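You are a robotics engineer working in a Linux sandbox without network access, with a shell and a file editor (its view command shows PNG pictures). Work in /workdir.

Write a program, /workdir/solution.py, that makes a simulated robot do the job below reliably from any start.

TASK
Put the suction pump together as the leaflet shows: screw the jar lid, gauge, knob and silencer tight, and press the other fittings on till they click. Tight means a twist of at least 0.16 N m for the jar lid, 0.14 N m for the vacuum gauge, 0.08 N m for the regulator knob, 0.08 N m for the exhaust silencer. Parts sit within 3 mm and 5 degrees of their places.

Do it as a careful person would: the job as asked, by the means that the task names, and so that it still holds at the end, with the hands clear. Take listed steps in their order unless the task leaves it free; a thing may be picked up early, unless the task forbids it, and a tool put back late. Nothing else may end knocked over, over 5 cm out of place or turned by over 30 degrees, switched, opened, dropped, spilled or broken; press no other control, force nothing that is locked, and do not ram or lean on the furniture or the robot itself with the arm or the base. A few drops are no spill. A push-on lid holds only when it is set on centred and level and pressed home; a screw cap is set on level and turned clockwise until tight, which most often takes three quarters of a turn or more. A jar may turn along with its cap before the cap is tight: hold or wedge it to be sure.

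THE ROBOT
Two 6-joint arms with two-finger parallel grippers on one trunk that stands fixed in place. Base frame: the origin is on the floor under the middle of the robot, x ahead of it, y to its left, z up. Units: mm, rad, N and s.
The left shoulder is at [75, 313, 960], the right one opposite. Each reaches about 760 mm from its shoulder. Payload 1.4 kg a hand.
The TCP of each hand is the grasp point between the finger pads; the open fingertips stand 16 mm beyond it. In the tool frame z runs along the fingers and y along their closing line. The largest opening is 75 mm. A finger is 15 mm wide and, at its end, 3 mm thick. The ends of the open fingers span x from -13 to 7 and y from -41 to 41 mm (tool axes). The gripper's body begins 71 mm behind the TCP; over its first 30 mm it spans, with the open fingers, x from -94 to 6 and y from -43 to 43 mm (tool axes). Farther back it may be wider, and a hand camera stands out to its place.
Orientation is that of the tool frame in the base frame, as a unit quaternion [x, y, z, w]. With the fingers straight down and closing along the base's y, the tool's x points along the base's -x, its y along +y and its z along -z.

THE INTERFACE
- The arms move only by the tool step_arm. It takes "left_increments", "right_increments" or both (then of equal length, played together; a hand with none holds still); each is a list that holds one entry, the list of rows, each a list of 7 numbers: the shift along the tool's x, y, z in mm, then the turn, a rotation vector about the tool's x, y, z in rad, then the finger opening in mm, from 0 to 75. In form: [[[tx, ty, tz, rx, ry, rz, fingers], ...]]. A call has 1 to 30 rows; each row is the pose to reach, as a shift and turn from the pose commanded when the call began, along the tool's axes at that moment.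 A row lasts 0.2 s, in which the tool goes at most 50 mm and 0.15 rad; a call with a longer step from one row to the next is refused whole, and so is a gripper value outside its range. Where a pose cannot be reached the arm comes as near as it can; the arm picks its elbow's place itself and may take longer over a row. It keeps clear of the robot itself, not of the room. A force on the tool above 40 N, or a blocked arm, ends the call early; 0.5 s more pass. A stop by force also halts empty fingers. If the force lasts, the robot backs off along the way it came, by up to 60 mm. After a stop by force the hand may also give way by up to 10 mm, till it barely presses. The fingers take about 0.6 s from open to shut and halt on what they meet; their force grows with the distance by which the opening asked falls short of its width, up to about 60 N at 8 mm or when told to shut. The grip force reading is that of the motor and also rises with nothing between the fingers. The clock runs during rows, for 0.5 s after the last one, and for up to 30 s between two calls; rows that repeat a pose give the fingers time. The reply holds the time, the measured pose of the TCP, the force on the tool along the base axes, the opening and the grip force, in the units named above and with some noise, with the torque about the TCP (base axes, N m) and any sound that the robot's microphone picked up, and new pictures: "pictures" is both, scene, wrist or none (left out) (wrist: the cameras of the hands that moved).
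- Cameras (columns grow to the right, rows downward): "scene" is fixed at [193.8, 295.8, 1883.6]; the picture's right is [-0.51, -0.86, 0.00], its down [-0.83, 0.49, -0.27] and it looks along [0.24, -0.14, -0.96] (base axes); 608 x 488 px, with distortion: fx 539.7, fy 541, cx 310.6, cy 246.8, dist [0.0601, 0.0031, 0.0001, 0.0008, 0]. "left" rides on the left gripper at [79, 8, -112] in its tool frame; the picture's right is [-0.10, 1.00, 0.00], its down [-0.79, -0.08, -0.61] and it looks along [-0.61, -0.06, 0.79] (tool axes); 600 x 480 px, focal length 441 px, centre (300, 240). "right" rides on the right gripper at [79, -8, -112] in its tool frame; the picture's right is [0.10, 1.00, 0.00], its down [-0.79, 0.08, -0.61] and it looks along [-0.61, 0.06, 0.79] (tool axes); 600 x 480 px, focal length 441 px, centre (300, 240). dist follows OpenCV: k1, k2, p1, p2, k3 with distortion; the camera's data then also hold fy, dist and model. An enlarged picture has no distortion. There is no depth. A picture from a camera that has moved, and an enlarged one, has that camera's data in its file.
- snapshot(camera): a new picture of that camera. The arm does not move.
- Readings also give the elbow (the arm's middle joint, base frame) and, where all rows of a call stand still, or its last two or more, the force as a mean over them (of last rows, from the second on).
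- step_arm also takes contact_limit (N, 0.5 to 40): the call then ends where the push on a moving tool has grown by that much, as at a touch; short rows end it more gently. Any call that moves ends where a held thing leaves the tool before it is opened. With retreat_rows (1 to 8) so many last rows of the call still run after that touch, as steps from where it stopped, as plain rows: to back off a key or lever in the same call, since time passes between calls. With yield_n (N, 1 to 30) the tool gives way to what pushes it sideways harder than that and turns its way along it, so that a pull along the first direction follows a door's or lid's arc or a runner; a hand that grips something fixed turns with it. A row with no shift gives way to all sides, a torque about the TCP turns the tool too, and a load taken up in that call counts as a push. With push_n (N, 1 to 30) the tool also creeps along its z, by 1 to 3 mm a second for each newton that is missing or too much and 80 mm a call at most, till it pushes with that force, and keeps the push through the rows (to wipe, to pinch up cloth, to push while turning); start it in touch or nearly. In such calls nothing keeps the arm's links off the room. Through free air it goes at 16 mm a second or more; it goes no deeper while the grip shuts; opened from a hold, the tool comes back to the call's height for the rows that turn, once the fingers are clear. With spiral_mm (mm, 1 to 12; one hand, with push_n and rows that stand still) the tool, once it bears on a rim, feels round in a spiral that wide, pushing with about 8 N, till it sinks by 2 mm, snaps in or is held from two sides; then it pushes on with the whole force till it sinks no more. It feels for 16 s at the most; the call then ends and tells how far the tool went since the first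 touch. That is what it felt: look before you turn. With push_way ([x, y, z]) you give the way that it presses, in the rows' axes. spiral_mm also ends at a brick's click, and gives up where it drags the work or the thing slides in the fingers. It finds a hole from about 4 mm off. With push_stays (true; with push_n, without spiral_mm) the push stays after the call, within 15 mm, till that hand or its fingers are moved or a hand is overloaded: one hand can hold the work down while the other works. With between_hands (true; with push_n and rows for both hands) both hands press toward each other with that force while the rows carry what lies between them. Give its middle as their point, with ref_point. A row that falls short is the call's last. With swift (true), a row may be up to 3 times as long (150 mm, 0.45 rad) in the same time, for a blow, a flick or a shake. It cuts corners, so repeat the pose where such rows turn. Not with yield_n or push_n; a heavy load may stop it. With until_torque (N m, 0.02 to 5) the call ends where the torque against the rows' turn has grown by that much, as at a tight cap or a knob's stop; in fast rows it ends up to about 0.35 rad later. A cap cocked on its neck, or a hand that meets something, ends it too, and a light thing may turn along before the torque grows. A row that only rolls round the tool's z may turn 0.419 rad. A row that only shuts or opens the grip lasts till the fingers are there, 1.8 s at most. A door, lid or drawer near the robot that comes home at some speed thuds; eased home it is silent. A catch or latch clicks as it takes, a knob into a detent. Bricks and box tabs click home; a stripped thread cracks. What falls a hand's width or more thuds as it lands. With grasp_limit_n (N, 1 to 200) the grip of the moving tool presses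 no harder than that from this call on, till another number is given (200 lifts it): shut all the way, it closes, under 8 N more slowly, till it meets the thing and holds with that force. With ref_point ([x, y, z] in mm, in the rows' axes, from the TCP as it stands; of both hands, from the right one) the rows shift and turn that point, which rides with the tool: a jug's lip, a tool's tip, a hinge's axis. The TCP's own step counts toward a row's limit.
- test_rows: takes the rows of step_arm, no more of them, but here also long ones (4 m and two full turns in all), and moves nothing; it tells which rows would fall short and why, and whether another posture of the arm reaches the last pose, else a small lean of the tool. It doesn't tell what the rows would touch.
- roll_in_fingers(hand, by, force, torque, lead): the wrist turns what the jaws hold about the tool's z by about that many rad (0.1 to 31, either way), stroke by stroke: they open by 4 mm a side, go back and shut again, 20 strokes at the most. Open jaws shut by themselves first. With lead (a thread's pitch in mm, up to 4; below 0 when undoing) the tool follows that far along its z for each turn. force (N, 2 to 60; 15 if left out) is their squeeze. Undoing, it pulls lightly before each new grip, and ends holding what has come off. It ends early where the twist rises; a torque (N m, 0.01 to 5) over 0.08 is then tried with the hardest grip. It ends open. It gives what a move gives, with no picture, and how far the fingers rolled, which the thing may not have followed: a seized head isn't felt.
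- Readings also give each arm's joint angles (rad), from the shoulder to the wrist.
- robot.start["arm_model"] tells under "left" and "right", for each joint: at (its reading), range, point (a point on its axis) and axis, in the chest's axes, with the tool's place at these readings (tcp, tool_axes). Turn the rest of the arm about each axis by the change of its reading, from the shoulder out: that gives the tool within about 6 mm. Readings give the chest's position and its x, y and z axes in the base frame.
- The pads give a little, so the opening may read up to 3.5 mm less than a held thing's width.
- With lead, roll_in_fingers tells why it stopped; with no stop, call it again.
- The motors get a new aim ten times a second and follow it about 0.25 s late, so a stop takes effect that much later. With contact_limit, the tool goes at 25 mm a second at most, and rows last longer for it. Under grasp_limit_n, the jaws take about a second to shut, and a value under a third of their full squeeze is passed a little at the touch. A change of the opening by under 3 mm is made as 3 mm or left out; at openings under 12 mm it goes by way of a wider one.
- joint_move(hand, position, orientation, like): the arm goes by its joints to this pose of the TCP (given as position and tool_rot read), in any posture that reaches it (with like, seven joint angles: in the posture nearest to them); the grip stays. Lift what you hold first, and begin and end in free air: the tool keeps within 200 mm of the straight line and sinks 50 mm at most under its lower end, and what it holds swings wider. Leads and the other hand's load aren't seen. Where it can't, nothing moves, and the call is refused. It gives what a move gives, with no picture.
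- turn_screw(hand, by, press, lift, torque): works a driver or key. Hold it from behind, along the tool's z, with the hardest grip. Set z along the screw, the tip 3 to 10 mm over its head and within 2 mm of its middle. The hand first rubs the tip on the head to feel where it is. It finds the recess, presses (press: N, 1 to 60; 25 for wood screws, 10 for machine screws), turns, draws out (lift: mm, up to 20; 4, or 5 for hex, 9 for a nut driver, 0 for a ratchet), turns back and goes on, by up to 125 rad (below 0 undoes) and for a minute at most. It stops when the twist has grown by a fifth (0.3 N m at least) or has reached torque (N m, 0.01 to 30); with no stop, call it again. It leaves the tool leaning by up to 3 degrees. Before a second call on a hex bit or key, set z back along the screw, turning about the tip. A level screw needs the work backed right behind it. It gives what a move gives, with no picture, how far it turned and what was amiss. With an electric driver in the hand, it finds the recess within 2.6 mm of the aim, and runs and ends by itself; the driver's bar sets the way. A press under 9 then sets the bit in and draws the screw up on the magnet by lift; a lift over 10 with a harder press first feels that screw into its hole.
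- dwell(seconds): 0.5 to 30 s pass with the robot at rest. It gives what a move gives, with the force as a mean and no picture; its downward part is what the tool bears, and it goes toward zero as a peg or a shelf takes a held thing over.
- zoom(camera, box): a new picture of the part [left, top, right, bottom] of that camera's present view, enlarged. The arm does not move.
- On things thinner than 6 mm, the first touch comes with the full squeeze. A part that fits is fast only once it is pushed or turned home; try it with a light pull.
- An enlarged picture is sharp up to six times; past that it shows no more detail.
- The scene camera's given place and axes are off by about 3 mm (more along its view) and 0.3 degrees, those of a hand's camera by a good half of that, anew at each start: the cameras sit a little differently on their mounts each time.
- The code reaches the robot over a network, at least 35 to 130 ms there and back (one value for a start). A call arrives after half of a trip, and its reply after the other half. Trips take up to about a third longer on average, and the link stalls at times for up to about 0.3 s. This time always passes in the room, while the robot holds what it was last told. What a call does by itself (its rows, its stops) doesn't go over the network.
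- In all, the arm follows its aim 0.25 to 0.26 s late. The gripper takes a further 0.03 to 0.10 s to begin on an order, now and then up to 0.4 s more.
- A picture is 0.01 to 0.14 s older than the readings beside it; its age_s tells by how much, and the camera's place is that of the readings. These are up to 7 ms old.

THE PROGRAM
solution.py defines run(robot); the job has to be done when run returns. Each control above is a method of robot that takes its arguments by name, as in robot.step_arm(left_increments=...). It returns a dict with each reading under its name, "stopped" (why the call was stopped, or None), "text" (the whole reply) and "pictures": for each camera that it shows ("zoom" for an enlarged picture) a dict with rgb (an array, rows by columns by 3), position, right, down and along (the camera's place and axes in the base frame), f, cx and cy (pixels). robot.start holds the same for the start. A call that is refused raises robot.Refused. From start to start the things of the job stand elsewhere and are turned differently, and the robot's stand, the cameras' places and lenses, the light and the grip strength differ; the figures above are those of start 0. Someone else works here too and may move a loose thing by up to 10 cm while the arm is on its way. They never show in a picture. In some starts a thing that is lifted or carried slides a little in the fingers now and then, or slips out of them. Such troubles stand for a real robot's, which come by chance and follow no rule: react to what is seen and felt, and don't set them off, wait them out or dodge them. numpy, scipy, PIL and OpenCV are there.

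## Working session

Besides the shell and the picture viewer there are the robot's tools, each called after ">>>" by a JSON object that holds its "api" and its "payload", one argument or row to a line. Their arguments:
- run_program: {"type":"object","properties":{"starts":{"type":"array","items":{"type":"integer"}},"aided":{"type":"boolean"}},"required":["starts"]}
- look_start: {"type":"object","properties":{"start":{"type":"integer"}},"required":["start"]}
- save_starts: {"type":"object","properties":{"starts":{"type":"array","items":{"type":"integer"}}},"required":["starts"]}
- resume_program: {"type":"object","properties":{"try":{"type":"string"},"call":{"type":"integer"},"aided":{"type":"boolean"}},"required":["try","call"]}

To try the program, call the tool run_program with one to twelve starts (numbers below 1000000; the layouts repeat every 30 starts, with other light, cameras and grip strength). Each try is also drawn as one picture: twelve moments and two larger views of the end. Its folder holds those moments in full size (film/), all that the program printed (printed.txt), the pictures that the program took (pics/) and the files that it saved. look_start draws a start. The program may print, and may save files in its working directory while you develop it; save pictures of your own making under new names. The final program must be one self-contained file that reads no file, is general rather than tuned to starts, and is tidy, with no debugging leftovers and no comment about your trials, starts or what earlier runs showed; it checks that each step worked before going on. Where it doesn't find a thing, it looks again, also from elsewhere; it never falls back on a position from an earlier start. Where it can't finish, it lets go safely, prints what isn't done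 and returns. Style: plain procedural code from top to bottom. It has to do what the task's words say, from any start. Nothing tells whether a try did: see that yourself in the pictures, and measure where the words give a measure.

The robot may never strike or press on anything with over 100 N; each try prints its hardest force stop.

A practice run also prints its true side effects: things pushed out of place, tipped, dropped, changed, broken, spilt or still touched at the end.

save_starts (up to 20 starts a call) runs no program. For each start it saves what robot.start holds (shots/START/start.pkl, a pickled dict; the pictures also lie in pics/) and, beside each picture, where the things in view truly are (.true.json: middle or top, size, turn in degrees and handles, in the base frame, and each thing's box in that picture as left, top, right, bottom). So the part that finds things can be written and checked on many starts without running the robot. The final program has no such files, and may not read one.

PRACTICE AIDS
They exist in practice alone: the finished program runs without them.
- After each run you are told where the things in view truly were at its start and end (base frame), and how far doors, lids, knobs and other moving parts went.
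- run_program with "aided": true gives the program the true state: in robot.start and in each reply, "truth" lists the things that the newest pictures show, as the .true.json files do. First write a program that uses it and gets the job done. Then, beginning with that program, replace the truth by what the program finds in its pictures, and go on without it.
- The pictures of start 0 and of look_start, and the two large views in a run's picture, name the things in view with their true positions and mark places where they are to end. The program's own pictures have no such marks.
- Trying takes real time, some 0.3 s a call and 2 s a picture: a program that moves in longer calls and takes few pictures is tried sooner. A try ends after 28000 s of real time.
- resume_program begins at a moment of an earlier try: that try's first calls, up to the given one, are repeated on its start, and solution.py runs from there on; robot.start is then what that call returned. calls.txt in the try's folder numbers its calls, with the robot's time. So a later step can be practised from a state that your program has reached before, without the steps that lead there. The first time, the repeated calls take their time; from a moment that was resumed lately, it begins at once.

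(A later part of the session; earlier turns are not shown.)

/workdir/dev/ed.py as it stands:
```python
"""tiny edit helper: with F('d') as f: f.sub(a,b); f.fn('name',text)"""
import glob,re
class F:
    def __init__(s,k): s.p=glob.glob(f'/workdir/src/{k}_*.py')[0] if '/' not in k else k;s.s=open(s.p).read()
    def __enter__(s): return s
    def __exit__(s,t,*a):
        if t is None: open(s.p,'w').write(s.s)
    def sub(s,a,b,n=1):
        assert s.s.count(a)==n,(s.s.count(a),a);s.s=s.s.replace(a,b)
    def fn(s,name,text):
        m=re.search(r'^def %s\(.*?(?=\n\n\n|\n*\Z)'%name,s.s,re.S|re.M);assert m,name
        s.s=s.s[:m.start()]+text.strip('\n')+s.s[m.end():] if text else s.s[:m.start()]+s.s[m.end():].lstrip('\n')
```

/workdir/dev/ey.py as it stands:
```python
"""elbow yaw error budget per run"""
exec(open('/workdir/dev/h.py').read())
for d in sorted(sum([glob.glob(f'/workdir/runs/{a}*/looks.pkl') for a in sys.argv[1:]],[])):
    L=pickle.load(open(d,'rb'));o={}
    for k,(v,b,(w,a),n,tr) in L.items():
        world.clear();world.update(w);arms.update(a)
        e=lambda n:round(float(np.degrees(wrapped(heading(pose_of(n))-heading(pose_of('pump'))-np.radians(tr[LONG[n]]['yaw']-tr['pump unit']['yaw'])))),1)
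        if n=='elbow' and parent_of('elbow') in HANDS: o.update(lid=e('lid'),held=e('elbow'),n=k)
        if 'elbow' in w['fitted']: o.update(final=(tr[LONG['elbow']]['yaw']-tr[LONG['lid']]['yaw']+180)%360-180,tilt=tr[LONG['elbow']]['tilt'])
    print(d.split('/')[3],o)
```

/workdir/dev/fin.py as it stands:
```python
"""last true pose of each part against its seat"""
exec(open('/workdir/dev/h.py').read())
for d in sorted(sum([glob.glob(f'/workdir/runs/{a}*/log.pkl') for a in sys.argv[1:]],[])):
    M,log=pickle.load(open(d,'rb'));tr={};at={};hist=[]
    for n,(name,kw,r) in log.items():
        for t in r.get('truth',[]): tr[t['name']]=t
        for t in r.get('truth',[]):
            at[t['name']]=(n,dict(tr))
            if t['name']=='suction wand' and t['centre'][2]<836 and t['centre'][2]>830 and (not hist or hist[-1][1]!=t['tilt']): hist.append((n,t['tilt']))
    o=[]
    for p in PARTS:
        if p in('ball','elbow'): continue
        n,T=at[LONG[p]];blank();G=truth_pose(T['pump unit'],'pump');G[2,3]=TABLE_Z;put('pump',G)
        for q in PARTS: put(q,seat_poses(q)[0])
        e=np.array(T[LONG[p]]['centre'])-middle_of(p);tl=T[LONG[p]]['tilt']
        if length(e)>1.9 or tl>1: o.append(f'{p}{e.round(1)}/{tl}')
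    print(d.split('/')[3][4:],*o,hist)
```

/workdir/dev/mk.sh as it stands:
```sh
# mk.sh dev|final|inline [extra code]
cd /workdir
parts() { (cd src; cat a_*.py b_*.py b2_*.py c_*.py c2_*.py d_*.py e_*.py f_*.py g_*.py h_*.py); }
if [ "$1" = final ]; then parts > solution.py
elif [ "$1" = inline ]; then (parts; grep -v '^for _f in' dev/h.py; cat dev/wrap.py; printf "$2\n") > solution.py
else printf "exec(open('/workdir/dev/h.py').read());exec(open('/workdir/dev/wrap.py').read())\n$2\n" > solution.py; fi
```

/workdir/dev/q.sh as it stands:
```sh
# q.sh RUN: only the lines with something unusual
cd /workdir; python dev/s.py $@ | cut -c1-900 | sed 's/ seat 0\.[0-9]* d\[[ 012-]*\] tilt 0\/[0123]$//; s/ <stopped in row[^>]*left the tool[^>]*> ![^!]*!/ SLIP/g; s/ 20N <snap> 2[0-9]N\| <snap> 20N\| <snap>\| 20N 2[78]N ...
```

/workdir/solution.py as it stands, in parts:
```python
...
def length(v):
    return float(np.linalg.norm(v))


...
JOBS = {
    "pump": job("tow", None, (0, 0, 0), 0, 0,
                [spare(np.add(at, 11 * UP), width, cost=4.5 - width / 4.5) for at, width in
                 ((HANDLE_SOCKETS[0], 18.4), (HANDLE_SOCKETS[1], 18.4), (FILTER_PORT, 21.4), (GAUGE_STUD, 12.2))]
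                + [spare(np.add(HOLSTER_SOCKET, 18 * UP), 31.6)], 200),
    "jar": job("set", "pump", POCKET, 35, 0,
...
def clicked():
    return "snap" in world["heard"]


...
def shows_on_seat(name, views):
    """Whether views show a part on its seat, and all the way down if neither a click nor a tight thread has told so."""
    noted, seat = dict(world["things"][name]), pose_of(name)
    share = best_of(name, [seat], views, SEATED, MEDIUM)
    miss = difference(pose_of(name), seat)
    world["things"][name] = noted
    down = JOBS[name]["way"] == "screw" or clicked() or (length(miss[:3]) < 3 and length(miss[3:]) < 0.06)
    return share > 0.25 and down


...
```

```bash
cd /workdir && grep "seat \(holster\|gauge\|jar\) 0.\(2\|3[0-5]\)" runs/04[789]_*/o.txt runs/05[034]_*/o.txt | cut -c6-90; echo; grep -h "seat [a-z]* 0.[012]" runs/0[234]*/o.txt | cut -c1-70 | head -30
```

```text
047_start73/o.txt:   seat jar 0.35  d[ 0 -1  0] tilt 0/0
047_start76/o.txt:   seat gauge 0.32  d[0 0 1] tilt 0/0
048_start97/o.txt:   seat jar 0.32  d[0 0 0] tilt 0/0
049_start100/o.txt:   seat jar 0.33  d[-1  0  0] tilt 0/0
049_start106/o.txt:   seat gauge 0.28  d[0 1 1] tilt 0/0
050_start133/o.txt:   seat jar 0.32  d[ 0 -1  0] tilt 0/0
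053_start163/o.txt:   seat jar 0.33  d[-1  0  0] tilt 0/0
053_start166/o.txt:   seat gauge 0.35  d[0 1 1] tilt 0/0
054_start182/o.txt:   seat holster 0.27  d[ 0 -1  0] tilt 0/0
054_start196/o.txt:   seat gauge 0.30  d[1 0 1] tilt 0/0

   seat cage 0.03 [-0.3  0.3 -5.3] 1.0
   seat cage 0.11 [ 1.3 -0.5 -1.6] 2.2
   seat cage 0.11 [-0.5  1.7 -0.3] 4.8
   seat holster 0.0 [0. 0. 0.] 0.0
   seat holster 0.00 NO d[ 0 -1  0] tilt 0/0
   seat holster 0.00 NO d[0 0 0] tilt 0/0
   seat gauge 0.28  d[0 1 1] tilt 0/0
```

```bash
cd /workdir && python - <<'E'
exec(open('dev/ed.py').read())
with F('h') as f:
    f.sub('''    down = JOBS[name]["way"] == "screw" or clicked() or (length(miss[:3]) < 3 and length(miss[3:]) < 0.06)
    return share > 0.25 and down''','''    if JOBS[name]["way"] == "screw" or clicked():
        return share > 0.17
    return share > 0.22 and length(miss[:3]) < 3 and length(miss[3:]) < 0.06''')
E
rm -rf src_056; cp -r src src_056; bash dev/mk.sh inline; python -c "import ast;ast.parse(open('solution.py').read())"
```

```text
(no output)
```

>>> {"api": "run_program", "payload": {
  "starts": [50,51,52,53,54,25,56,57,58,59],
  "aided": true
}}

```text
start 50: the program ran to its end; ended at 1275 s after 607 calls; force stops 0; side effects: none; picture: runs/056_start50/film.png
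truly, at the start (base frame, mm): pump unit middle [467.0, 85.0, 799.0], turned 15.0 degrees; collection jar middle [522.0, 349.0, 794.0], turned -78.0 degrees; float cage middle [546.0, 444.0, 768.0], turned -43.0 degrees; float ball middle [440.0, 270.0, 753.0], turned -93.0 degrees; jar gasket middle [445.0, 355.0, 756.0], turned -93.0 degrees; wand holster middle [639.0, 273.0, 783.0], turned -84.0 degrees; suction wand middle [531.0, -336.0, 813.0], turned -94.0 degrees; jar lid middle [445.0, 435.0, 764.0], turned -93.0 degrees; patient elbow middle [345.0, 301.0, 757.0], turned -93.0 degrees; bacteria filter middle [424.0, -160.0, 767.0], turned 153.0 degrees; link pipe middle [531.0, -222.0, 752.0], turned 178.0 degrees; vacuum gauge middle [351.0, -152.0, 759.0], turned 73.0 degrees; regulator knob middle [387.0, -290.0, 758.0], turned 100.0 degrees; exhaust silencer middle [407.0, -238.0, 757.0], turned -3.0 degrees; carrying handle middle [580.0, -155.0, 775.0], turned 154.0 degrees; jar tray middle [450.0, 355.0, 752.0], turned -93.0 degrees
truly, at the end (base frame, mm): pump unit middle [467.0, 85.0, 799.0], turned 15.0 degrees; collection jar middle [382.0, 62.0, 810.0], turned -75.0 degrees; float cage middle [382.0, 62.0, 848.0], turned -83.0 degrees; wand holster middle [344.0, 109.0, 802.0], turned -143.0 degrees; suction wand middle [344.0, 109.0, 833.0], turned -34.0 degrees; jar lid middle [382.0, 62.0, 870.0], turned 28.0 degrees; bacteria filter middle [462.0, 83.0, 867.0], turned -149.0 degrees; link pipe middle [422.0, 73.0, 900.0], turned 14.0 degrees; vacuum gauge middle [576.0, 70.0, 858.0], turned 102.0 degrees; regulator knob middle [516.0, 46.0, 857.0], turned 129.0 degrees; exhaust silencer middle [565.0, 135.0, 863.0], turned 178.0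 degrees; carrying handle middle [495.0, 154.0, 877.0], turned -165.0 degrees; jar tray middle [449.0, 355.0, 752.0], turned -94.0 degrees; fittings tray middle [437.0, -245.0, 762.0], turned -94.0 degrees

start 51: the program ran to its end; ended at 1519 s after 708 calls; force stops 0; side effects: none; picture: runs/056_start51/film.png
truly, at the start (base frame, mm): pump unit middle [530.0, 6.0, 799.0], turned 94.0 degrees; collection jar middle [589.0, 367.0, 794.0], turned 114.0 degrees; float cage middle [696.0, 248.0, 764.0], turned -23.0 degrees; float ball middle [498.0, 215.0, 753.0], turned -90.0 degrees; jar gasket middle [498.0, 300.0, 756.0], turned -90.0 degrees; wand holster middle [675.0, 166.0, 783.0], turned -24.0 degrees; suction wand middle [603.0, -385.0, 813.0], turned -90.0 degrees; jar lid middle [493.0, 380.0, 764.0], turned -90.0 degrees; patient elbow middle [402.0, 240.0, 757.0], turned -90.0 degrees; bacteria filter middle [469.0, -212.0, 763.0], turned -17.0 degrees; link pipe middle [358.0, -256.0, 766.0], turned 129.0 degrees; vacuum gauge middle [531.0, -304.0, 759.0], turned -70.0 degrees; regulator knob middle [541.0, -416.0, 758.0], turned -34.0 degrees; exhaust silencer middle [473.0, -311.0, 757.0], turned 25.0 degrees; carrying handle middle [596.0, -204.0, 775.0], turned -107.0 degrees; jar tray middle [503.0, 300.0, 752.0], turned -90.0 degrees
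truly, at the end (base frame, mm): pump unit middle [530.0, 7.0, 799.0], turned 95.0 degrees; collection jar middle [538.0, -81.0, 810.0], turned 95.0 degrees; float cage middle [538.0, -81.0, 848.0], turned -61.0 degrees; wand holster middle [485.0, -110.0, 802.0], turned -25.0 degrees; suction wand middle [484.0, -110.0, 833.0], turned -59.0 degrees; jar lid middle [538.0, -81.0, 870.0], turned 20.0 degrees; patient elbow middle [547.0, -106.0, 889.0], turned 19.0 degrees; bacteria filter middle [531.0, 2.0, 867.0], turned -39.0 degrees; link pipe middle [535.0, -39.0, 901.0], turned 95.0 degrees; vacuum gauge middle [564.0, 112.0, 858.0], turned -34.0 degrees; regulator knob middle [577.0, 48.0, 857.0], turned 3.0 degrees; exhaust silencer middle [497.0, 112.0, 863.0], turned -33.0 degrees; carrying handle middle [467.0, 47.0, 877.0], turned -85.0 degrees; fittings tray middle [503.0, -298.0, 762.0], turned -90.0 degrees

start 52: the program ran to its end; ended at 1309 s after 613 calls; force stops 0; side effects: none; picture: runs/056_start52/film.png
truly, at the start (base frame, mm): pump unit middle [439.0, 79.0, 799.0], turned -22.0 degrees; collection jar middle [469.0, 453.0, 794.0], turned -83.0 degrees; float cage middle [528.0, 330.0, 768.0], turned -57.0 degrees; float ball middle [398.0, 315.0, 753.0], turned -90.0 degrees; jar gasket middle [398.0, 400.0, 756.0], turned -90.0 degrees; wand holster middle [578.0, 459.0, 783.0], turned 134.0 degrees; suction wand middle [520.0, -282.0, 813.0], turned -83.0 degrees; jar lid middle [393.0, 480.0, 764.0], turned -90.0 degrees; patient elbow middle [302.0, 340.0, 757.0], turned -90.0 degrees; bacteria filter middle [452.0, -154.0, 767.0], turned 76.0 degrees; link pipe middle [335.0, -312.0, 752.0],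 turned -164.0 degrees; vacuum gauge middle [458.0, -295.0, 759.0], turned 80.0 degrees; regulator knob middle [335.0, -270.0, 758.0], turned -88.0 degrees; exhaust silencer middle [350.0, -207.0, 757.0], turned -129.0 degrees; carrying handle middle [549.0, -229.0, 775.0], turned 21.0 degrees; jar tray middle [403.0, 400.0, 752.0], turned -90.0 degrees
truly, at the end (base frame, mm): pump unit middle [439.0, 79.0, 799.0], turned -22.0 degrees; collection jar middle [357.0, 112.0, 810.0], turned -112.0 degrees; bacteria filter middle [434.0, 81.0, 867.0], turned 144.0 degrees; link pipe middle [396.0, 96.0, 900.0], turned -22.0 degrees; vacuum gauge middle [517.0, 1.0, 858.0], turned 103.0 degrees; regulator knob middle [455.0, 18.0, 857.0], turned -18.0 degrees; exhaust silencer middle [548.0, 60.0, 863.0], turned -4.0 degrees; carrying handle middle [503.0, 117.0, 877.0], turned 158.0 degrees; jar tray middle [403.0, 400.0, 752.0], turned -90.0 degrees; fittings tray middle [411.0, -209.0, 762.0], turned -83.0 degrees

start 53: the program ran to its end; ended at 1145 s after 547 calls; force stops 0; side effects: none; picture: runs/056_start53/film.png
truly, at the start (base frame, mm): pump unit middle [401.0, 164.0, 799.0], turned 177.0 degrees; collection jar middle [492.0, 545.0, 794.0], turned -87.0 degrees; float cage middle [575.0, 357.0, 764.0], turned -65.0 degrees; float ball middle [406.0, 375.0, 753.0], turned -87.0 degrees; jar gasket middle [401.0, 460.0, 756.0], turned -87.0 degrees; wand holster middle [619.0, 474.0, 783.0], turned -100.0 degrees; suction wand middle [512.0, -252.0, 813.0], turned -86.0 degrees; jar lid middle [392.0, 539.0, 764.0], turned -87.0 degrees; patient elbow middle [308.0, 395.0, 757.0], turned -87.0 degrees; bacteria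 filter middle [452.0, -83.0, 767.0], turned -102.0 degrees; link pipe middle [326.0, -149.0, 752.0], turned 161.0 degrees; vacuum gauge middle [453.0, -189.0, 759.0], turned 160.0 degrees; regulator knob middle [377.0, -250.0, 758.0], turned -14.0 degrees; exhaust silencer middle [315.0, -264.0, 757.0], turned -34.0 degrees; carrying handle middle [504.0, -122.0, 777.0], turned -86.0 degrees; jar tray middle [406.0, 460.0, 752.0], turned -87.0 degrees
truly, at the end (base frame, mm): pump unit middle [400.0, 164.0, 799.0], turned 177.0 degrees; collection jar middle [488.0, 160.0, 810.0], turned -92.0 degrees; float cage middle [488.0, 160.0, 848.0], turned -82.0 degrees; wand holster middle [510.0, 105.0, 802.0], turned -72.0 degrees; suction wand middle [510.0, 106.0, 833.0], turned -29.0 degrees; jar lid middle [488.0, 160.0, 870.0], turned 42.0 degrees; patient elbow middle [506.0, 140.0, 889.0], turned 43.0 degrees; bacteria filter middle [405.0, 164.0, 867.0], turned -75.0 degrees; link pipe middle [446.0, 162.0, 900.0], turned 177.0 degrees; vacuum gauge middle [300.0, 211.0, 858.0], turned -159.0 degrees; regulator knob middle [365.0, 216.0, 857.0], turned 25.0 degrees; exhaust silencer middle [291.0, 145.0, 863.0], turned 60.0 degrees; carrying handle middle [352.0, 106.0, 877.0], turned 177.0 degrees; jar tray middle [405.0, 460.0, 752.0], turned -87.0 degrees

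start 54: the program ran to its end; ended at 1685 s after 714 calls; force stops 0; side effects: none; picture: runs/056_start54/film.png
truly, at the start (base frame, mm): pump unit middle [457.0, 150.0, 799.0], turned 89.0 degrees; collection jar middle [534.0, 518.0, 794.0], turned -89.0 degrees; float cage middle [628.0, 361.0, 764.0], turned -39.0 degrees; jar gasket middle [441.0, 435.0, 756.0], turned -89.0 degrees; wand holster middle [624.0, 568.0, 783.0], turned -126.0 degrees; suction wand middle [533.0, -251.0, 813.0], turned -94.0 degrees; jar lid middle [434.0, 515.0, 764.0], turned -89.0 degrees; patient elbow middle [346.0, 373.0, 757.0], turned -89.0 degrees; bacteria filter middle [399.0, -62.0, 767.0], turned 32.0 degrees; link pipe middle [349.0, -135.0, 752.0], turned -24.0 degrees; vacuum gauge middle [461.0, -226.0, 759.0], turned 156.0 degrees; regulator knob middle [533.0, -187.0, 758.0], turned -128.0 degrees; exhaust silencer middle [309.0, -239.0, 757.0], turned -88.0 degrees; carrying handle middle [584.0, -100.0, 775.0], turned -53.0 degrees; fittings tray middle [440.0, -159.0, 762.0], turned -94.0 degrees; jar tray middle [446.0, 436.0, 752.0], turned -89.0 degrees
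truly, at the end (base frame, mm): pump unit middle [457.0, 151.0, 799.0], turned 89.0 degrees; collection jar middle [455.0, 63.0, 810.0], turned -91.0 degrees; float cage middle [454.0, 63.0, 848.0], turned -69.0 degrees; wand holster middle [401.0, 39.0, 802.0], turned -165.0 degrees; suction wand middle [400.0, 40.0, 833.0], turned -46.0 degrees; jar lid middle [454.0, 63.0, 870.0], turned 28.0 degrees; patient elbow middle [466.0, 40.0, 889.0], turned 27.0 degrees; bacteria filter middle [457.0, 146.0, 867.0], turned 60.0 degrees; link pipe middle [455.0, 106.0, 902.0], turned 88.0 degrees; vacuum gauge middle [501.0, 252.0, 858.0], turned -160.0 degrees; regulator knob middle [508.0, 188.0, 857.0], turned -78.0 degrees; exhaust silencer middle [435.0, 259.0, 863.0], turned -69.0 degrees; carrying handle middle [398.0, 197.0, 877.0], turned -91.0 degrees; jar tray middle [445.0, 434.0, 752.0], turned -89.0 degrees

start 25: the program ran to its end; ended at 1300 s after 603 calls; force stops 0; side effects: none; picture: runs/056_start25/film.png
truly, at the start (base frame, mm): pump unit middle [379.0, 147.0, 799.0], turned -23.0 degrees; collection jar middle [600.0, 430.0, 790.0], turned 77.0 degrees; float cage middle [528.0, 514.0, 768.0], turned 178.0 degrees; float ball middle [390.0, 333.0, 753.0], turned -91.0 degrees; jar gasket middle [391.0, 418.0, 756.0], turned -91.0 degrees; wand holster middle [516.0, 369.0, 786.0], turned -179.0 degrees; suction wand middle [491.0, -226.0, 813.0], turned -87.0 degrees; jar lid middle [387.0, 498.0, 764.0], turned -91.0 degrees; patient elbow middle [294.0, 359.0, 757.0], turned -91.0 degrees; bacteria filter middle [389.0, -61.0, 768.0], turned -87.0 degrees; link pipe middle [300.0, -157.0, 752.0], turned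 61.0 degrees; vacuum gauge middle [399.0, -126.0, 759.0], turned -154.0 degrees; regulator knob middle [374.0, -209.0, 758.0], turned 133.0 degrees; exhaust silencer middle [272.0, -227.0, 757.0], turned -93.0 degrees; carrying handle middle [509.0, -137.0, 776.0], turned 114.0 degrees; fittings tray middle [388.0, -146.0, 762.0], turned -87.0 degrees
truly, at the end (base frame, mm): pump unit middle [379.0, 147.0, 799.0], turned -23.0 degrees; collection jar middle [298.0, 181.0, 810.0], turned 67.0 degrees; wand holster middle [297.0, 241.0, 802.0], turned 157.0 degrees; suction wand middle [298.0, 242.0, 833.0], turned -67.0 degrees; jar lid middle [298.0, 181.0, 870.0], turned 36.0 degrees; patient elbow middle [314.0, 160.0, 889.0], turned 37.0 degrees; bacteria filter middle [374.0, 149.0, 867.0], turned -65.0 degrees; link pipe middle [336.0, 165.0, 900.0], turned -23.0 degrees; vacuum gauge middle [456.0, 68.0, 858.0], turned -131.0 degrees; regulator knob middle [394.0, 86.0, 857.0], turned 176.0 degrees; exhaust silencer middle [488.0, 127.0, 863.0], turned -102.0 degrees; carrying handle middle [444.0, 185.0, 877.0], turned -23.0 degrees; jar tray middle [395.0, 418.0, 752.0], turned -91.0 degrees

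start 56: the program ran to its end; ended at 1407 s after 696 calls; force stops 0; side effects: none; picture: runs/056_start56/film.png
truly, at the start (base frame, mm): pump unit middle [517.0, 151.0, 799.0], turned 165.0 degrees; collection jar middle [569.0, 543.0, 794.0], turned -89.0 degrees; float cage middle [677.0, 436.0, 764.0], turned -52.0 degrees; float ball middle [476.0, 377.0, 753.0], turned -89.0 degrees; jar gasket middle [475.0, 462.0, 756.0], turned -89.0 degrees; wand holster middle [587.0, 433.0, 786.0], turned -29.0 degrees; suction wand middle [629.0, -227.0, 813.0], turned -86.0 degrees; jar lid middle [469.0, 542.0, 764.0], turned -89.0 degrees; patient elbow middle [379.0, 401.0, 757.0], turned -89.0 degrees; bacteria filter middle [495.0, -60.0, 767.0], turned 145.0 degrees; link pipe middle [431.0, -76.0, 752.0], turned 35.0 degrees; vacuum gauge middle [458.0, -180.0, 759.0], turned 164.0 degrees; regulator knob middle [565.0, -141.0, 758.0], turned 106.0 degrees; exhaust silencer middle [430.0, -257.0, 757.0], turned -34.0 degrees; carrying handle middle [621.0, -73.0, 752.0], turned -101.0 degrees; jar tray middle [480.0, 462.0, 752.0], turned -89.0 degrees
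truly, at the end (base frame, mm): pump unit middle [495.0, 157.0, 799.0], turned 168.0 degrees; collection jar middle [581.0, 139.0, 810.0], turned -102.0 degrees; float cage middle [581.0, 138.0, 848.0], turned -159.0 degrees; wand holster middle [594.0, 81.0, 802.0], turned -26.0 degrees; suction wand middle [594.0, 80.0, 833.0], turned -69.0 degrees; jar lid middle [581.0, 139.0, 870.0], turned 46.0 degrees; patient elbow middle [600.0, 120.0, 889.0], turned 46.0 degrees; bacteria filter middle [500.0, 156.0, 867.0], turned -137.0 degrees; link pipe middle [541.0, 147.0, 900.0], turned 168.0 degrees; vacuum gauge middle [404.0, 218.0, 858.0], turned -163.0 degrees; regulator knob middle [468.0, 213.0, 857.0], turned 149.0 degrees; exhaust silencer middle [385.0, 155.0, 863.0], turned 40.0 degrees; carrying handle middle [439.0, 107.0, 877.0], turned -11.0 degrees; jar tray middle [480.0, 462.0, 752.0], turned -89.0 degrees

start 57: the program ran to its end; ended at 1233 s after 571 calls; force stops 0; side effects: none; picture: runs/056_start57/film.png
truly, at the start (base frame, mm): pump unit middle [423.0, 160.0, 799.0], turned -151.0 degrees; collection jar middle [478.0, 535.0, 794.0], turned -95.0 degrees; float cage middle [583.0, 336.0, 764.0], turned 165.0 degrees; float ball middle [370.0, 378.0, 753.0], turned -95.0 degrees; jar gasket middle [377.0, 463.0, 756.0], turned -95.0 degrees; wand holster middle [647.0, 492.0, 783.0], turned 62.0 degrees; suction wand middle [520.0, -231.0, 813.0], turned -81.0 degrees; jar lid middle [379.0, 543.0, 764.0], turned -95.0 degrees; patient elbow middle [276.0, 411.0, 757.0], turned -95.0 degrees; bacteria filter middle [385.0, -120.0, 767.0], turned 123.0 degrees; link pipe middle [306.0, -150.0, 768.0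], turned -81.0 degrees; vacuum gauge middle [403.0, -190.0, 759.0], turned -104.0 degrees; regulator knob middle [392.0, -260.0, 758.0], turned -90.0 degrees; exhaust silencer middle [294.0, -222.0, 757.0], turned 36.0 degrees; carrying handle middle [535.0, -92.0, 775.0], turned -152.0 degrees; jar tray middle [382.0, 462.0, 752.0], turned -95.0 degrees
truly, at the end (base frame, mm): pump unit middle [423.0, 160.0, 799.0], turned -151.0 degrees; collection jar middle [500.0, 203.0, 810.0], turned -60.0 degrees; wand holster middle [547.0, 168.0, 802.0], turned 75.0 degrees; suction wand middle [547.0, 168.0, 833.0], turned -40.0 degrees; jar lid middle [500.0, 203.0, 870.0], turned 29.0 degrees; patient elbow middle [513.0, 180.0, 889.0], turned 28.0 degrees; bacteria filter middle [428.0, 162.0, 867.0], turned 153.0 degrees; link pipe middle [463.0, 182.0, 900.0], turned -150.0 degrees; vacuum gauge middle [314.0, 147.0, 858.0], turned -60.0 degrees; regulator knob middle [366.0, 185.0, 857.0], turned -31.0 degrees; exhaust silencer middle [341.0, 86.0, 863.0], turned -154.0 degrees; carrying handle middle [413.0, 86.0, 877.0], turned -151.0 degrees; jar tray middle [381.0, 462.0, 752.0], turned -95.0 degrees

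start 58: the program ran to its end; ended at 1568 s after 762 calls; force stops 0; side effects: none; picture: runs/056_start58/film.png
truly, at the start (base frame, mm): pump unit middle [419.0, 157.0, 799.0], turned -171.0 degrees; collection jar middle [562.0, 341.0, 790.0], turned -101.0 degrees; float cage middle [464.0, 538.0, 768.0], turned -167.0 degrees; float ball middle [348.0, 365.0, 753.0], turned -90.0 degrees; jar gasket middle [348.0, 450.0, 756.0], turned -90.0 degrees; wand holster middle [661.0, 396.0, 783.0], turned -124.0 degrees; suction wand middle [467.0, -230.0, 813.0], turned -94.0 degrees; jar lid middle [343.0, 530.0, 764.0], turned -90.0 degrees; patient elbow middle [252.0, 390.0, 757.0], turned -90.0 degrees; bacteria filter middle [238.0, -225.0, 767.0], turned -81.0 degrees; link pipe middle [299.0, -51.0, 752.0], turned 19.0 degrees; vacuum gauge middle [372.0, -205.0, 759.0], turned 155.0 degrees; regulator knob middle [316.0, -100.0, 758.0], turned 37.0 degrees; exhaust silencer middle [499.0, -250.0, 756.0], turned -7.0 degrees; carrying handle middle [497.0, -166.0, 775.0], turned 23.0 degrees; fittings tray middle [373.0, -138.0, 762.0], turned -94.0 degrees
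truly, at the end (base frame, mm): pump unit middle [419.0, 157.0, 799.0], turned -171.0 degrees; collection jar middle [506.0, 171.0, 810.0], turned -80.0 degrees; float cage middle [506.0, 171.0, 848.0], turned 144.0 degrees; wand holster middle [538.0, 121.0, 802.0], turned -102.0 degrees; suction wand middle [538.0, 122.0, 833.0], turned 5.0 degrees; jar lid middle [506.0, 171.0, 870.0], turned 40.0 degrees; patient elbow middle [523.0, 150.0, 889.0], turned 39.0 degrees; bacteria filter middle [424.0, 158.0, 867.0], turned -30.0 degrees; link pipe middle [465.0, 164.0, 900.0], turned -172.0 degrees; vacuum gauge middle [312.0, 182.0, 858.0], turned -154.0 degrees; regulator knob middle [374.0, 200.0, 857.0], turned 85.0 degrees; exhaust silencer middle [316.0, 116.0, 863.0], turned -78.0 degrees; carrying handle middle [384.0, 90.0, 877.0], turned 10.0 degrees; jar tray middle [360.0, 451.0, 752.0], turned -91.0 degrees

start 59: the program ran to its end; ended at 1382 s after 646 calls; force stops 0; side effects: none; picture: runs/056_start59/film.png
truly, at the start (base frame, mm): pump unit middle [506.0, 65.0, 799.0], turned 168.0 degrees; collection jar middle [563.0, 418.0, 794.0], turned 18.0 degrees; float cage middle [584.0, 336.0, 768.0], turned -143.0 degrees; jar gasket middle [475.0, 382.0, 756.0], turned -88.0 degrees; wand holster middle [623.0, 218.0, 783.0], turned 6.0 degrees; suction wand middle [581.0, -350.0, 813.0], turned -83.0 degrees; jar lid middle [467.0, 462.0, 764.0], turned -88.0 degrees; patient elbow middle [382.0, 318.0, 757.0], turned -88.0 degrees; bacteria filter middle [425.0, -212.0, 767.0], turned -159.0 degrees; link pipe middle [324.0, -289.0, 766.0], turned -166.0 degrees; vacuum gauge middle [341.0, -203.0, 759.0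], turned -59.0 degrees; regulator knob middle [367.0, -353.0, 758.0], turned -116.0 degrees; exhaust silencer middle [437.0, -343.0, 756.0], turned -14.0 degrees; carrying handle middle [588.0, -252.0, 776.0], turned 125.0 degrees; fittings tray middle [472.0, -277.0, 762.0], turned -83.0 degrees; jar tray middle [480.0, 382.0, 752.0], turned -88.0 degrees
truly, at the end (base frame, mm): pump unit middle [487.0, 76.0, 799.0], turned 174.0 degrees; collection jar middle [575.0, 66.0, 810.0], turned -8.0 degrees; float cage middle [575.0, 66.0, 848.0], turned -162.0 degrees; wand holster middle [592.0, 9.0, 802.0], turned 41.0 degrees; suction wand middle [591.0, 9.0, 833.0], turned -62.0 degrees; jar lid middle [575.0, 66.0, 870.0], turned 53.0 degrees; patient elbow middle [596.0, 50.0, 889.0], turned 56.0 degrees; bacteria filter middle [492.0, 75.0, 867.0], turned -61.0 degrees; link pipe middle [533.0, 70.0, 900.0], turned 173.0 degrees; vacuum gauge middle [390.0, 129.0, 858.0], turned -20.0 degrees; jar tray middle [481.0, 381.0, 752.0], turned -88.0 degrees; fittings tray middle [471.0, -278.0, 762.0], turned -83.0 degrees
```

```bash
cd /workdir && export OMP_NUM_THREADS=1 OPENBLAS_NUM_THREADS=1; bash dev/q.sh 056; python dev/fin.py 056; python dev/ey.py 056
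```

```text
## 056_start25 170 #80 survey [] []
323s #164 lid: l0/0 L#170 in4 st:l/0/180 T541 T543 <left hand out of reach, approached as far as the arm can: ro> !the left arm didn't get where it was sent! st:l/0/180 T545 T547
The pump is assembled.
1300 #603 end; real 1878 in calls 1450
## 056_start50 167 #80 survey [] []
1008s #480 holster: l0/30 L#485 in-2 seat 0.62 NO d[ 1 -1 0] tilt 0/0
The pump is assembled.
1275 #607 end; real 1889 in calls 1446
## 056_start51 176 #80 survey [] []
224s #101 cage: l0/48 L#110 in-0 seat 0.57 NO d[ 0 -1 0] tilt 0/0
1049s #462 elbow: l0/0(set down) L#467 r0/48 R#483 r0/48 !the elbow doesn't show where it was! {True 4 d[-1 -1 0] tilt 1/0 [456, -277, 757] 0} r0/48 R#514 in11 38N in12 38N in10 38N in6
1374s #630 pipe: r0/-33 R#637 MISS[-0.4 8.6 13.5] in4
The pump is assembled.
1519 #708 end; real 2194 in calls 1742
## 056_start52 170 #80 survey [] []
993s #463 holster: l0/30 L#468 in-1 seat 0.63 NO d[ 0 -1 0] tilt 0/0
The pump is assembled.
1309 #613 end; real 1859 in calls 1447
## 056_start53 171 #80 survey [] [('lid', [1.0, -0.0, 1.0, 0.0, 74.0])]
277s #139 gasket: l0/10 L#144 in3 20N 28N seat 0.63 d[ 3 -1 1] tilt 0/0
The pump is assembled.
1145 #547 end; real 1676 in calls 1300
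## 056_start54 168 #80 survey [] []
1036s #485 pipe: r3/-90(hand over) R#492 L#503 in5 20N 25N 30N
1170s #546 handle: !no grasp suits it! SEARCH#546 {True 4 d[ 0 -1 -1] tilt 3/3 [584, -99, 775] 3} !no grasp suits it! SEARCH#555 {True 4 d[ 0 -1 -1] tilt 3/3 [584, -99, 775] 3} !no grasp suits it! SEARCH#563 {True 4 d[-1 -2 -1] tilt 3/3 [584, -99, 775] 3} !no grasp suits it! SEARCH#571 {True 4 d[ 0 -1 -1] tilt 3/3 [584, -99, 775] 3} !no grasp suits it! SEARCH#579 {True 4 d[ 0 -1 -1] tilt 3/3 [584, -99, 775] 3} !no grasp suits it! SEARCH#587 {True 4 d[ 0 -1 -2] tilt 3/3 [584, -99, 775] 3} !no grasp suits it! SEARCH#595 {True 4 d[-1 -1 -1] tilt 3/3 [584, -99, 775] 3} !no grasp suits it! SEARCH#603 {True 4 d[ 0 -1 -2] tilt 3/3 [584, -99, 775] 3} !no grasp suits it! SEARCH#611 {True 4 d[-1 -1 -1] tilt 3/3 [584, -99, 775] 3} !no grasp suits it! SEARCH#619 {True 4 d[ 0 -2 -2] tilt 3/3 [584, -99, 775] 3} !no grasp suits it! SEARCH#627 {True 4 d[ 0 -1 -2] tilt 3/3 [584, -99, 775] 3} !no grasp su
The pump is assembled.
1685 #714 end; real 2242 in calls 1628
## 056_start56 164 #80 survey [] [] <towed left 2 [486. 162. 802.] [496.0, 156.0, 799.0]>
252s #124 cage: l0/48 !the fingers closed to 35 mm, which isn't its width! l0/48 !it has shifted! l0/40 !the fingers closed to 35 mm, which isn't its width! l0/40 !the cage doesn't show where it was! {True 4 d[ 1 3 -2] tilt 70/71 [676, 439, 759] 71} l0/90(set down) l0/90(set down) l0/90(set down) !the way is out of the left arm's reach! l1/110(hand over) l1/110(hand over) l1/110(hand over) L#189 R#202 in-2
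436s #234 gasket: l0/30 L#241 in6 20N 28N seat 0.58 NO d[0 0 1] tilt 0/0
The pump is assembled.
1407 #696 end; real 2010 in calls 1574
## 056_start57 171 #80 survey [] []
1038s #477 pipe: r2/-22(hand over) <right hand out of reach, approached as far as the arm can: r> R#489 L#499 in4
The pump is assembled.
1233 #571 end; real 1806 in calls 1382
## 056_start58 166 #80 survey [] []
568s #276 knob: l0/10 !it has shifted! l0/10 L#283 in8 st:l/0/180 T2163 T2165
774s #354 gauge: r0/30 !it has shifted! r0/30 R#363 in3 st:l/0/180 T723 T726
965s #447 filter: l0/30 !it has shifted! l0/20 L#457 in9
1005s #472 holster: l0/55 L#479 in-6 in-4 in-6 in-4 in-2 !it doesn't go in! L#524 l0/63 !it has shifted! l0/63 L#540 MISS[ 8.8 -2.9 23.8] MISS[ 9. -2.2 23.6] in-2
1176s #570 pipe: r3/-70(hand over) !it has shifted! r3/-70(hand over) R#582 L#591 in3
1253s #607 wand: r0/63 !it has shifted! r0/63 R#617 in4 seat 0.63 NO d[-1 0 0] tilt 0/4 !it isn't on its seat! SEARCH#639 {True 4 d[-1 0 0] tilt 4/4 [539, 121, 833] 4} r0/63 R#655 in5 seat 0.54 NO d[0 0 0] tilt 0/4 !it isn't on its seat! SEARCH#676 {True 4 d[0 0 0] tilt 4/4 [538, 121, 833] 4} r0/63 R#693 in1
1468s #716 handle: r0/30 !the handle doesn't show where it was! {True 4 d[-2 0 0] tilt 89/88 [551, -115, 748] 88} r1/110(hand over) R#737 L#746 in4
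The pump is assembled.
1568 #762 end; real 2270 in calls 1818
## 056_start59 171 #80 survey [] [] <towed left 2 [468.  76. 802.] [487.0, 75.0, 799.0]>
215s #97 jar: l0/30 L#102 in1 seat 0.39 NO d[-1 1 0] tilt 0/0
965s #438 elbow: r5/63(hand over) R#449 L#460 in9 seat 0.70 d[1 1 0] tilt 0/1 <swivel 4.0 [60.0, 54.0]> st:l/40/30 seat 0.71 d[0 2 0] tilt 0/0 <swivel 2.3 [57.0, 53.0]> st:l/40/30
The pump is assembled.
1382 #646 end; real 1976 in calls 1538
start25 [(538, 1), (539, 0)]
start50 [(553, 1), (597, 0)]
start51 pipe[ 1.  -0.5  1.6]/1 wand[-1.9 -0.9 -0.3]/0 [(677, 0)]
start52 wand[ 0.4  1.1 -0.3]/2 [(548, 2)]
start53 wand[ 1.2  1.8 -0.3]/0 [(510, 1), (538, 0)]
start54 filter[ 0.1 -0.2  0.2]/2 pipe[-1.2  0.6  2.6]/2 [(536, 1)]
start56 wand[ 0.9 -0.9 -0.3]/3 [(646, 1), (649, 3)]
start57 [(533, 0), (534, 1), (561, 0)]
start58 [(627, 1), (629, 4), (703, 0)]
start59 wand[-1.5 -1.6 -0.3]/0 [(613, 0)]
056_start25 {'lid': 0.5, 'held': -0.6, 'n': 428, 'final': 1.0, 'tilt': 0}
056_start50 {'lid': -1.1, 'held': -0.0, 'n': 441, 'final': -1.0, 'tilt': 0}
056_start51 {'lid': -0.6, 'held': 0.9, 'n': 564, 'final': -1.0, 'tilt': 1}
056_start52 {'lid': -1.3, 'held': -0.2, 'n': 422, 'final': -1.0, 'tilt': 0}
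056_start53 {'lid': 0.3, 'held': -0.8, 'n': 407, 'final': 1.0, 'tilt': 0}
056_start54 {'lid': 0.4, 'held': 0.4, 'n': 418, 'final': -1.0, 'tilt': 1}
056_start56 {'lid': -0.4, 'held': 1.2, 'n': 535, 'final': 0.0, 'tilt': 0}
056_start57 {'lid': -1.2, 'held': 0.7, 'n': 399, 'final': -1.0, 'tilt': 0}
056_start58 {'lid': -0.5, 'held': 0.1, 'n': 427, 'final': -1.0, 'tilt': 0}
056_start59 {'lid': 1.1, 'held': -4.4, 'n': 465, 'final': 3.0, 'tilt': 0}
```

```bash
cd /workdir && export OMP_NUM_THREADS=1 OPENBLAS_NUM_THREADS=1; awk '/== pipe left/{f=1} /== wand/{f=0} f' runs/056_start54/o.txt | cut -c1-140; echo; awk '/== pipe right/{f=1} /== wand/{f=0} f' runs/056_start51/o.txt | cut -c1-140 | tail -14; echo;  grep -v "search\|found\|MISSING\|no grasp\|== handle None" runs/056_start54/o.txt | tail -32 | cut -c1-140; for d in runs/04[789]_* runs/05[0346]_*; do awk '/== pipe/{f=1} /== wand/{f=0} f' $d/o.txt | grep -o "snap" | wc -l; done | sort | uniq -c
```

```text
1081 #503 == pipe left
1095 #507 look l pump 0.66/244 held 0.62/141 d[0 1 1] tilt 0/5 e3
1097 #509 look l pump 0.64/251 held 0.59/149 d[0 1 1] tilt 0/5 e4
1097 #509 trim [ 0.2  0.3 -0.1] -> [ 0.2  0.3 -0.1] 0.3deg 0
1100 #510 lead_in True [ 0.5 -1.6  5.1] F [0. 0. 1.]
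1103 #512 bear 7 [ 0.3 -1.3  3.6] 0.2deg F [ 1. -0.  3.]
1104 #513 bear 14 [-0.7  2.1 -2.7] 1.2deg F [-0.  0.  9.]
1106 #514 bear 20 [-1.8  2.4 -4.4] 1.4deg F [-1.  0. 17.]
1107 #515 bear 25 [-2.6  3.1 -6.1] 1.7deg F [-0.  2. 23.]
1109 #516 TEXT heard: snap
1109 #516 bear 30 [ -4.9   4.7 -12.1] 2.5deg F [ 2. -1. 28.]
1110 #517 bear 0 [-1.   2.1 -3. ] 1.1deg F [4. 0. 5.]
1114 #519 == pipe pump
1114 #520 look l pump 0.67/210 d[ 0  1 -1] tilt 0/0 e1
   seat pipe 0.64  d[ 0  1 -1] tilt 0/0

1400 #641 look r pump 0.60/193 held 0.54/46 d[ 0 -1  5] tilt 1/8 e4
1406 #645 trim [ 1.4 -3.1 -7.9] -> [ 1.2 -3.1 -4.4] 0.7deg 4
1409 #646 lead_in False [-0.4  8.6 13.5] F [1. 2. 6.]
1411 #648 look r pump 0.61/181 held 0.28/53 d[0 1 1] tilt 0/3 e3
1416 #652 trim [ 0.5  0.7 -3.2] -> [-0.8 -0.   0.5] 0.6deg 4
1418 #653 lead_in True [1.2 0.7 4.2] F [4. 0. 3.]
1421 #655 bear 7 [ 0.9 -0.2  2.1] 0.2deg F [ 2. -0.  6.]
1422 #656 bear 14 [ 0.7 -1.4 -0.5] 0.3deg F [ 2.  1. 14.]
1424 #657 TEXT heard: snap
1424 #657 bear 20 [ 0.1 -2.1 -3.8] 0.7deg F [-2. -0. 18.]
1425 #658 bear 0 [1.6 0.3 2.1] 0.4deg F [-2. -2.  1.]
1428 #660 == pipe pump
1428 #661 look r pump 0.65/183 d[-1  0 -2] tilt 0/2 e2
   seat pipe 0.73  d[-1  0 -2] tilt 0/2

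   seat wand 0.67  d[1 0 0] tilt 0/1
1556 #668 grasp left 2 55 12 hand over twice
1556 #668 grasp left 2 55 12 hand over twice
1556 #668 grasp left 2 55 12 hand over twice
1583 #672 look l pump 0.00/0 d[37 32 -2] tilt 3/180 e3
handle: the handle doesn't show where it was
1604 #682 grasp right 4 -150 20 hand over
1619 #684 look r pump 0.61/70 d[0 0 1] tilt 180/180 e4
1622 #686 trim [ 4.3 -3.9  0.9] -> [-0.  -1.3 -1.1] 0.4deg 1
1624 #687 took 14.8 0.53/437 d[3 0 0] tilt 179/180
1626 #688 lifted 46 45
1626 #688 == handle right
1631 #690 look r pump 0.00/0 held 0.18/324 d[1 0 5] tilt 85/85 e0
1636 #692 look l pump 0.66/152 d[3 0 5] tilt 85/85 e8
1641 #694 trim [-0.7 -1.2 -0.3] -> [-0.7 -1.1 -0. ] 0.5deg 1
1642 #695 took 17.4 0.80/177 d[ 3  0 -2] tilt 87/85
1646 #697 == handle left
1660 #700 look l pump 0.59/55 held 0.32/188 d[0 0 0] tilt 1/2 e4
1663 #702 look l pump 0.52/49 held 0.29/193 d[0 0 1] tilt 0/2 e4
1665 #703 trim [-0.8 -1.3  1.5] -> [-0.4 -0.3  1.3] 0.1deg 1
1667 #704 lead_in True [0.7 0.2 5.7] F [0. 0. 1.]
1670 #706 bear 7 [0.2 0.4 3. ] 0.3deg F [2. 0. 5.]
1671 #707 bear 14 [-0.2  0.6  1.1] 0.6deg F [ 2. -1. 11.]
1673 #708 bear 20 [-0.8  0.7 -0.1] 0.6deg F [ 0. -1. 18.]
1674 #709 TEXT heard: snap
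1674 #709 bear 25 [-2.2  0.8 -3.1] 0.9deg F [ 0. -1. 22.]
1676 #710 bear 0 [ 0.1  0.7 -0.1] 0.4deg F [ 0. -1.  4.]
1679 #712 == handle pump
1679 #713 look l pump 0.59/92 d[ 0  0 -1] tilt 0/0 e4
   seat handle 0.49  d[ 0  0 -1] tilt 0/0
The pump is assembled.
1685 #714 end; real 2242 in calls 1628
     64 1
```

```bash
cd /workdir && sed -n 108,290p src/f_plan.py
```

```text
def pose_costs(hand, T, width, without, leeway=0):
    """What it costs to have the tool at each pose and to back out of it; infinite where it can't, even with leeway."""
    q = joints_at(hand, T)
    room = np.minimum(joint_room(hand, q), joint_room(hand, joints_at(hand, backed(T)))) + leeway / 80
    low = carried(T, BODY_BALLS)
    usable = (room > 0) & ((low[..., 2] - low[..., 3]).min(-1) > TABLE_Z + 3)
    costs = np.full(room.shape, np.inf)
    if usable.any():
        T, q, balls = T[usable], q[usable], hand_balls(width + 10)
        at, behind = arm_balls(hand, q, balls), carried(backed(T), balls)
        shut = carried(T, hand_balls(width)[balls[:, 2] > 5])
        grown = np.concatenate([shut, padded(at)], -2)
        beside = np.minimum(clearance(at + (0, 0, 9, 0), without, 14), clearance(behind, without, 14)) + leeway
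        downward = np.arccos(np.clip(-T[:, 2, 2], -1, 1))
        cost = (downward ** 2 + 0.4 * (q[:, 4] - np.pi / 2) ** 2 + 0.08 * q[:, 5] ** 2 + 0.05 / (room[usable] + 0.03)
                + 6 / np.maximum(beside, 1))
        free = (clearance(grown, without, 2) > -1.5 - leeway) & (beside > 2) & (trunk_gap(behind) > 3)
        costs[usable] = np.where(free, cost, np.inf)
    return costs


def lifting_costs(hand, T, rise, leeway=0):
    """Nothing where the tool can go straight up from each pose, else infinite."""
    return np.where(joint_room(hand, joints_at(hand, shifted(T, rise * UP))) > -leeway / 80, 0, np.inf)


def stroke_lengths(costs):
    """For each azimuth, how many steps the tool can turn clockwise from there."""
    free = np.stack([np.roll(costs, k, -1) < np.inf for k in range(13)])
    return np.maximum(np.cumprod(free, 0).sum(0) - 1, 0)


def hardest_push(hand, q):
    """The downward force at which the soft joints give so far that the arm counts as blocked."""
    effects = np.nan_to_num(jacobian(hand, q, PAD))
    give = (effects[..., 3:, :] * effects[..., 2:3, :] / 1000 / STIFFNESS).sum(-1)
    return 0.67 / (np.linalg.norm(give, axis=-1) + 1e-9)


def blindness(hand, name, T):
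    """What each tool pose at a seat costs if the camera is below the seat, straight over it or behind a thing."""
    above = shifted(T, (JOBS[name]["entry"] + 5) * UP)
    sight = carried(above, np.c_[np.linspace(mount(hand)[:3, 3], PAD, 14)[:-3], np.zeros(11)])
    lower = sight[..., 0, 2] < seat_poses(name)[0][2, 3] + JOBS[name]["entry"] + 5
    plumb = unit(sight[..., 0, :3] - sight[..., -1, :3])[..., 2] > 0.975
    return 4 * lower + plumb + 1.5 * (clearance(sight, [name], 1) < 0)


def fitting_costs(hand, name, T, width, leeway=0):
    """What it costs to fit a part with the tool at poses that are listed by azimuth along the last axis."""
    work = JOBS[name]
    lowest = shifted(T, 3 * UP) if work["way"] == "lay" else T
    costs = pose_costs(hand, lowest, width, [name], leeway) + lifting_costs(hand, T, work["entry"] + 24, leeway)
    costs += blindness(hand, name, T)
    if work["way"] == "screw":
        costs[stroke_lengths(costs) < 1] = np.inf
    if work["way"] == "press":
        costs += ((38 if name == "pipe" else 34) / hardest_push(hand, joints_at(hand, T))) ** 10
    return costs


def costs_on_seat(hand, name, seat, leeway):
    """What it costs to fit a part at one seat pose with each grasp, leaving aside how that suits the part itself."""
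    grasps = grasps_of(name)
    costs = np.full(grasps.shape[:3], np.inf)
    for k, place in enumerate(JOBS[name]["holds"]):
        if place["final"]:
            costs[k] = fitting_costs(hand, name, seat @ grasps[k], place["width"], leeway)
    return costs


def seat_costs(hand, name, leeway=0):
    """What it costs to fit a part with each grasp."""
    seats = seat_poses(name)
    costs = costs_on_seat(hand, name, seats[0], leeway)
    if name == "ball":
        return np.full(costs.shape, costs.min())
    return np.min([np.roll(costs, k, -1) for k in range(0, 24, 24 // len(seats))], 0) + grasp_costs(name)


def seat_choices(name, leeway=0):
    """Each hand's costs of fitting a part: with only the grasps that aren't much worse than the best, and with all."""
    seats = {hand: seat_costs(hand, name, leeway) for hand in HANDS}
    limit = min(costs.min() for costs in seats.values()) + 10
    return {hand: np.where(costs < limit, costs, np.inf) for hand, costs in seats.items()}, seats


def pick_costs(hand, name, T, leeway=0):
    """What it costs to pick a part at pose T up with each grasp, which may be a little shallower if need be."""
    grasps, costs = grasps_of(name), grasp_costs(name)
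    for k, place in enumerate(JOBS[name]["holds"]):
        suits = costs[k] < np.inf
        tools = backed(T @ grasps[k][suits], SHALLOWER)
        costs[k][suits] += pose_costs(hand, tools, place["width"], [name], leeway)
        costs[k][suits] += lifting_costs(hand, tools, 50, leeway)
    return costs


def all_seats_in_reach():
    """Whether each part can be fitted in its turn, even with the pump a little farther and the elbow far off."""
    things = dict(world["things"])
    put("pump", shifted(pose_of("pump"), (8, 0, 0)))
    reached = True
    for name in PARTS:
        reached = reached and any(seat_costs(hand, name).min() < 9 for hand in HANDS)
        put(name, min(seat_poses(name), key=lambda T: T[0, 1]))
    world["things"] = things
    return reached


def plan_towing():
    """The hand, grasp and way, if there are any, for pulling the pump nearer so that it swings into no tray."""
    T, skin, options = pose_of("pump"), part_balls("pump", np.eye(4)), []
    tools = T @ grasps_of("pump")
    for hand in HANDS:
        costs = pick_costs(hand, "pump", T) - 8 * tools[..., 0, 2]
        for index in cheapest(np.where(costs == costs.min(-1, keepdims=True), costs, np.inf), 40):
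            point, way = apply(tools[index], PAD), -45 * unit(tools[index][:3, 2] * (1, 1, 0))
            lever = (point - apply(T, PUMP_BALANCE)) * (1, 1, 0)
            swung = pose(rot_z(np.cross(lever, way)[2] / (60 ** 2 + lever @ lever)), point + way) @ shifted(T, -point)
            ends = carried(np.array([shifted(T, way), swung]), skin)
            gaps = np.min([gap_to(ends, tray, pose_of(tray), 35) for tray in TRAYS], 0)
            if way[0] < -25 and gaps.max() > 3:
                options.append((costs[index] - gaps.min() / 8 + 3 * length(difference(swung, T)[3:]), hand, index, way))
    return min(options, key=lambda option: option[0], default=(0,))[1:]


def cheapest(costs, count):
    """The indices of the least finite costs, best first."""
    order = np.argsort(costs, axis=None)[:count]
    return [np.unravel_index(k, costs.shape) for k in order if costs.flat[k] < np.inf]


def best_seat(hand, name):
    """Which of a held part's seat poses suits the arm best, or None."""
    held, width = world["things"][name]["pose"], arms[hand]["opening"]
    if name == "ball":
        grasps = grasps_of(name)[0]
        for index in cheapest(fitting_costs(hand, name, seat_poses(name)[0] @ grasps, width), 1):
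            R = grasps[index][:3, :3].T
            put(name, pose(R, apply(held, SHAPES[name]["middle"]) - R @ SHAPES[name]["middle"]), hand)
            return 0
    costs = fitting_costs(hand, name, seat_poses(name) @ inverse(held), width, 2)
    return costs.argmin() if arms[hand]["hold"]["final"] and costs.min() < np.inf else None


def plan_tamping(name, opening):
    """The hand and grasp that suit best for pressing on a part that is on its seat."""
    grasps = grasps_of(name)[0]
    tools = shifted(pose_of(name) @ grasps, 3 * UP)
    costs = [fitting_costs(hand, name, tools, opening)
             + np.nan_to_num(np.abs(joints_at(hand, tools) - true_joints(hand))).max(-1) for hand in HANDS]
    for k, *index in cheapest(np.array(costs), 1):
        return HANDS[k], grasps[tuple(index)]
    raise Setback("no hand can press it down")


def plan_pressing(name):
    """The hand and grasp that suit best for pressing home a part that sticks on its seat."""
    costs = np.array([costs_on_seat(hand, name, pose_of(name), 2) for hand in HANDS]) + grasp_costs(name)
    for k, *index in cheapest(costs, 1):
        return HANDS[k], tuple(index)
    raise Setback("no hand can press it home")


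def plan_strokes(name):
    """The hand, the grasp and the angle of the longest easy stroke for screwing a started part down."""
    tools, width = pose_of(name) @ grasps_of(name)[0], JOBS[name]["holds"][0]["width"]
    costs = np.array([pose_costs(hand, tools, min(width + 8, 65), [name]) for hand in HANDS]) + grasp_costs(name)[0]
    worst = np.maximum.accumulate([np.roll(costs, k, -1) for k in range(13)])[1:]
    for steps, k, *index in cheapest(worst + 30 / np.arange(1, 13)[:, None, None, None], 1):
        return HANDS[k], (0, *index), STEP * (steps + 1)
    raise Setback("no hand can turn it")


# ---------------------------------------------------------------- changing the grasp


def ways_to_rest(name, grasp):
    """The turns in which a held part can lie or stand, the one in which the tool comes most steeply first."""
    rests = KINDS[name]["rests"][0 if JOBS[name]["stands"] else 1:]
    spins = rot_z(np.arange(0, 6.28, KINDS[name]["period"] or STEP))
```

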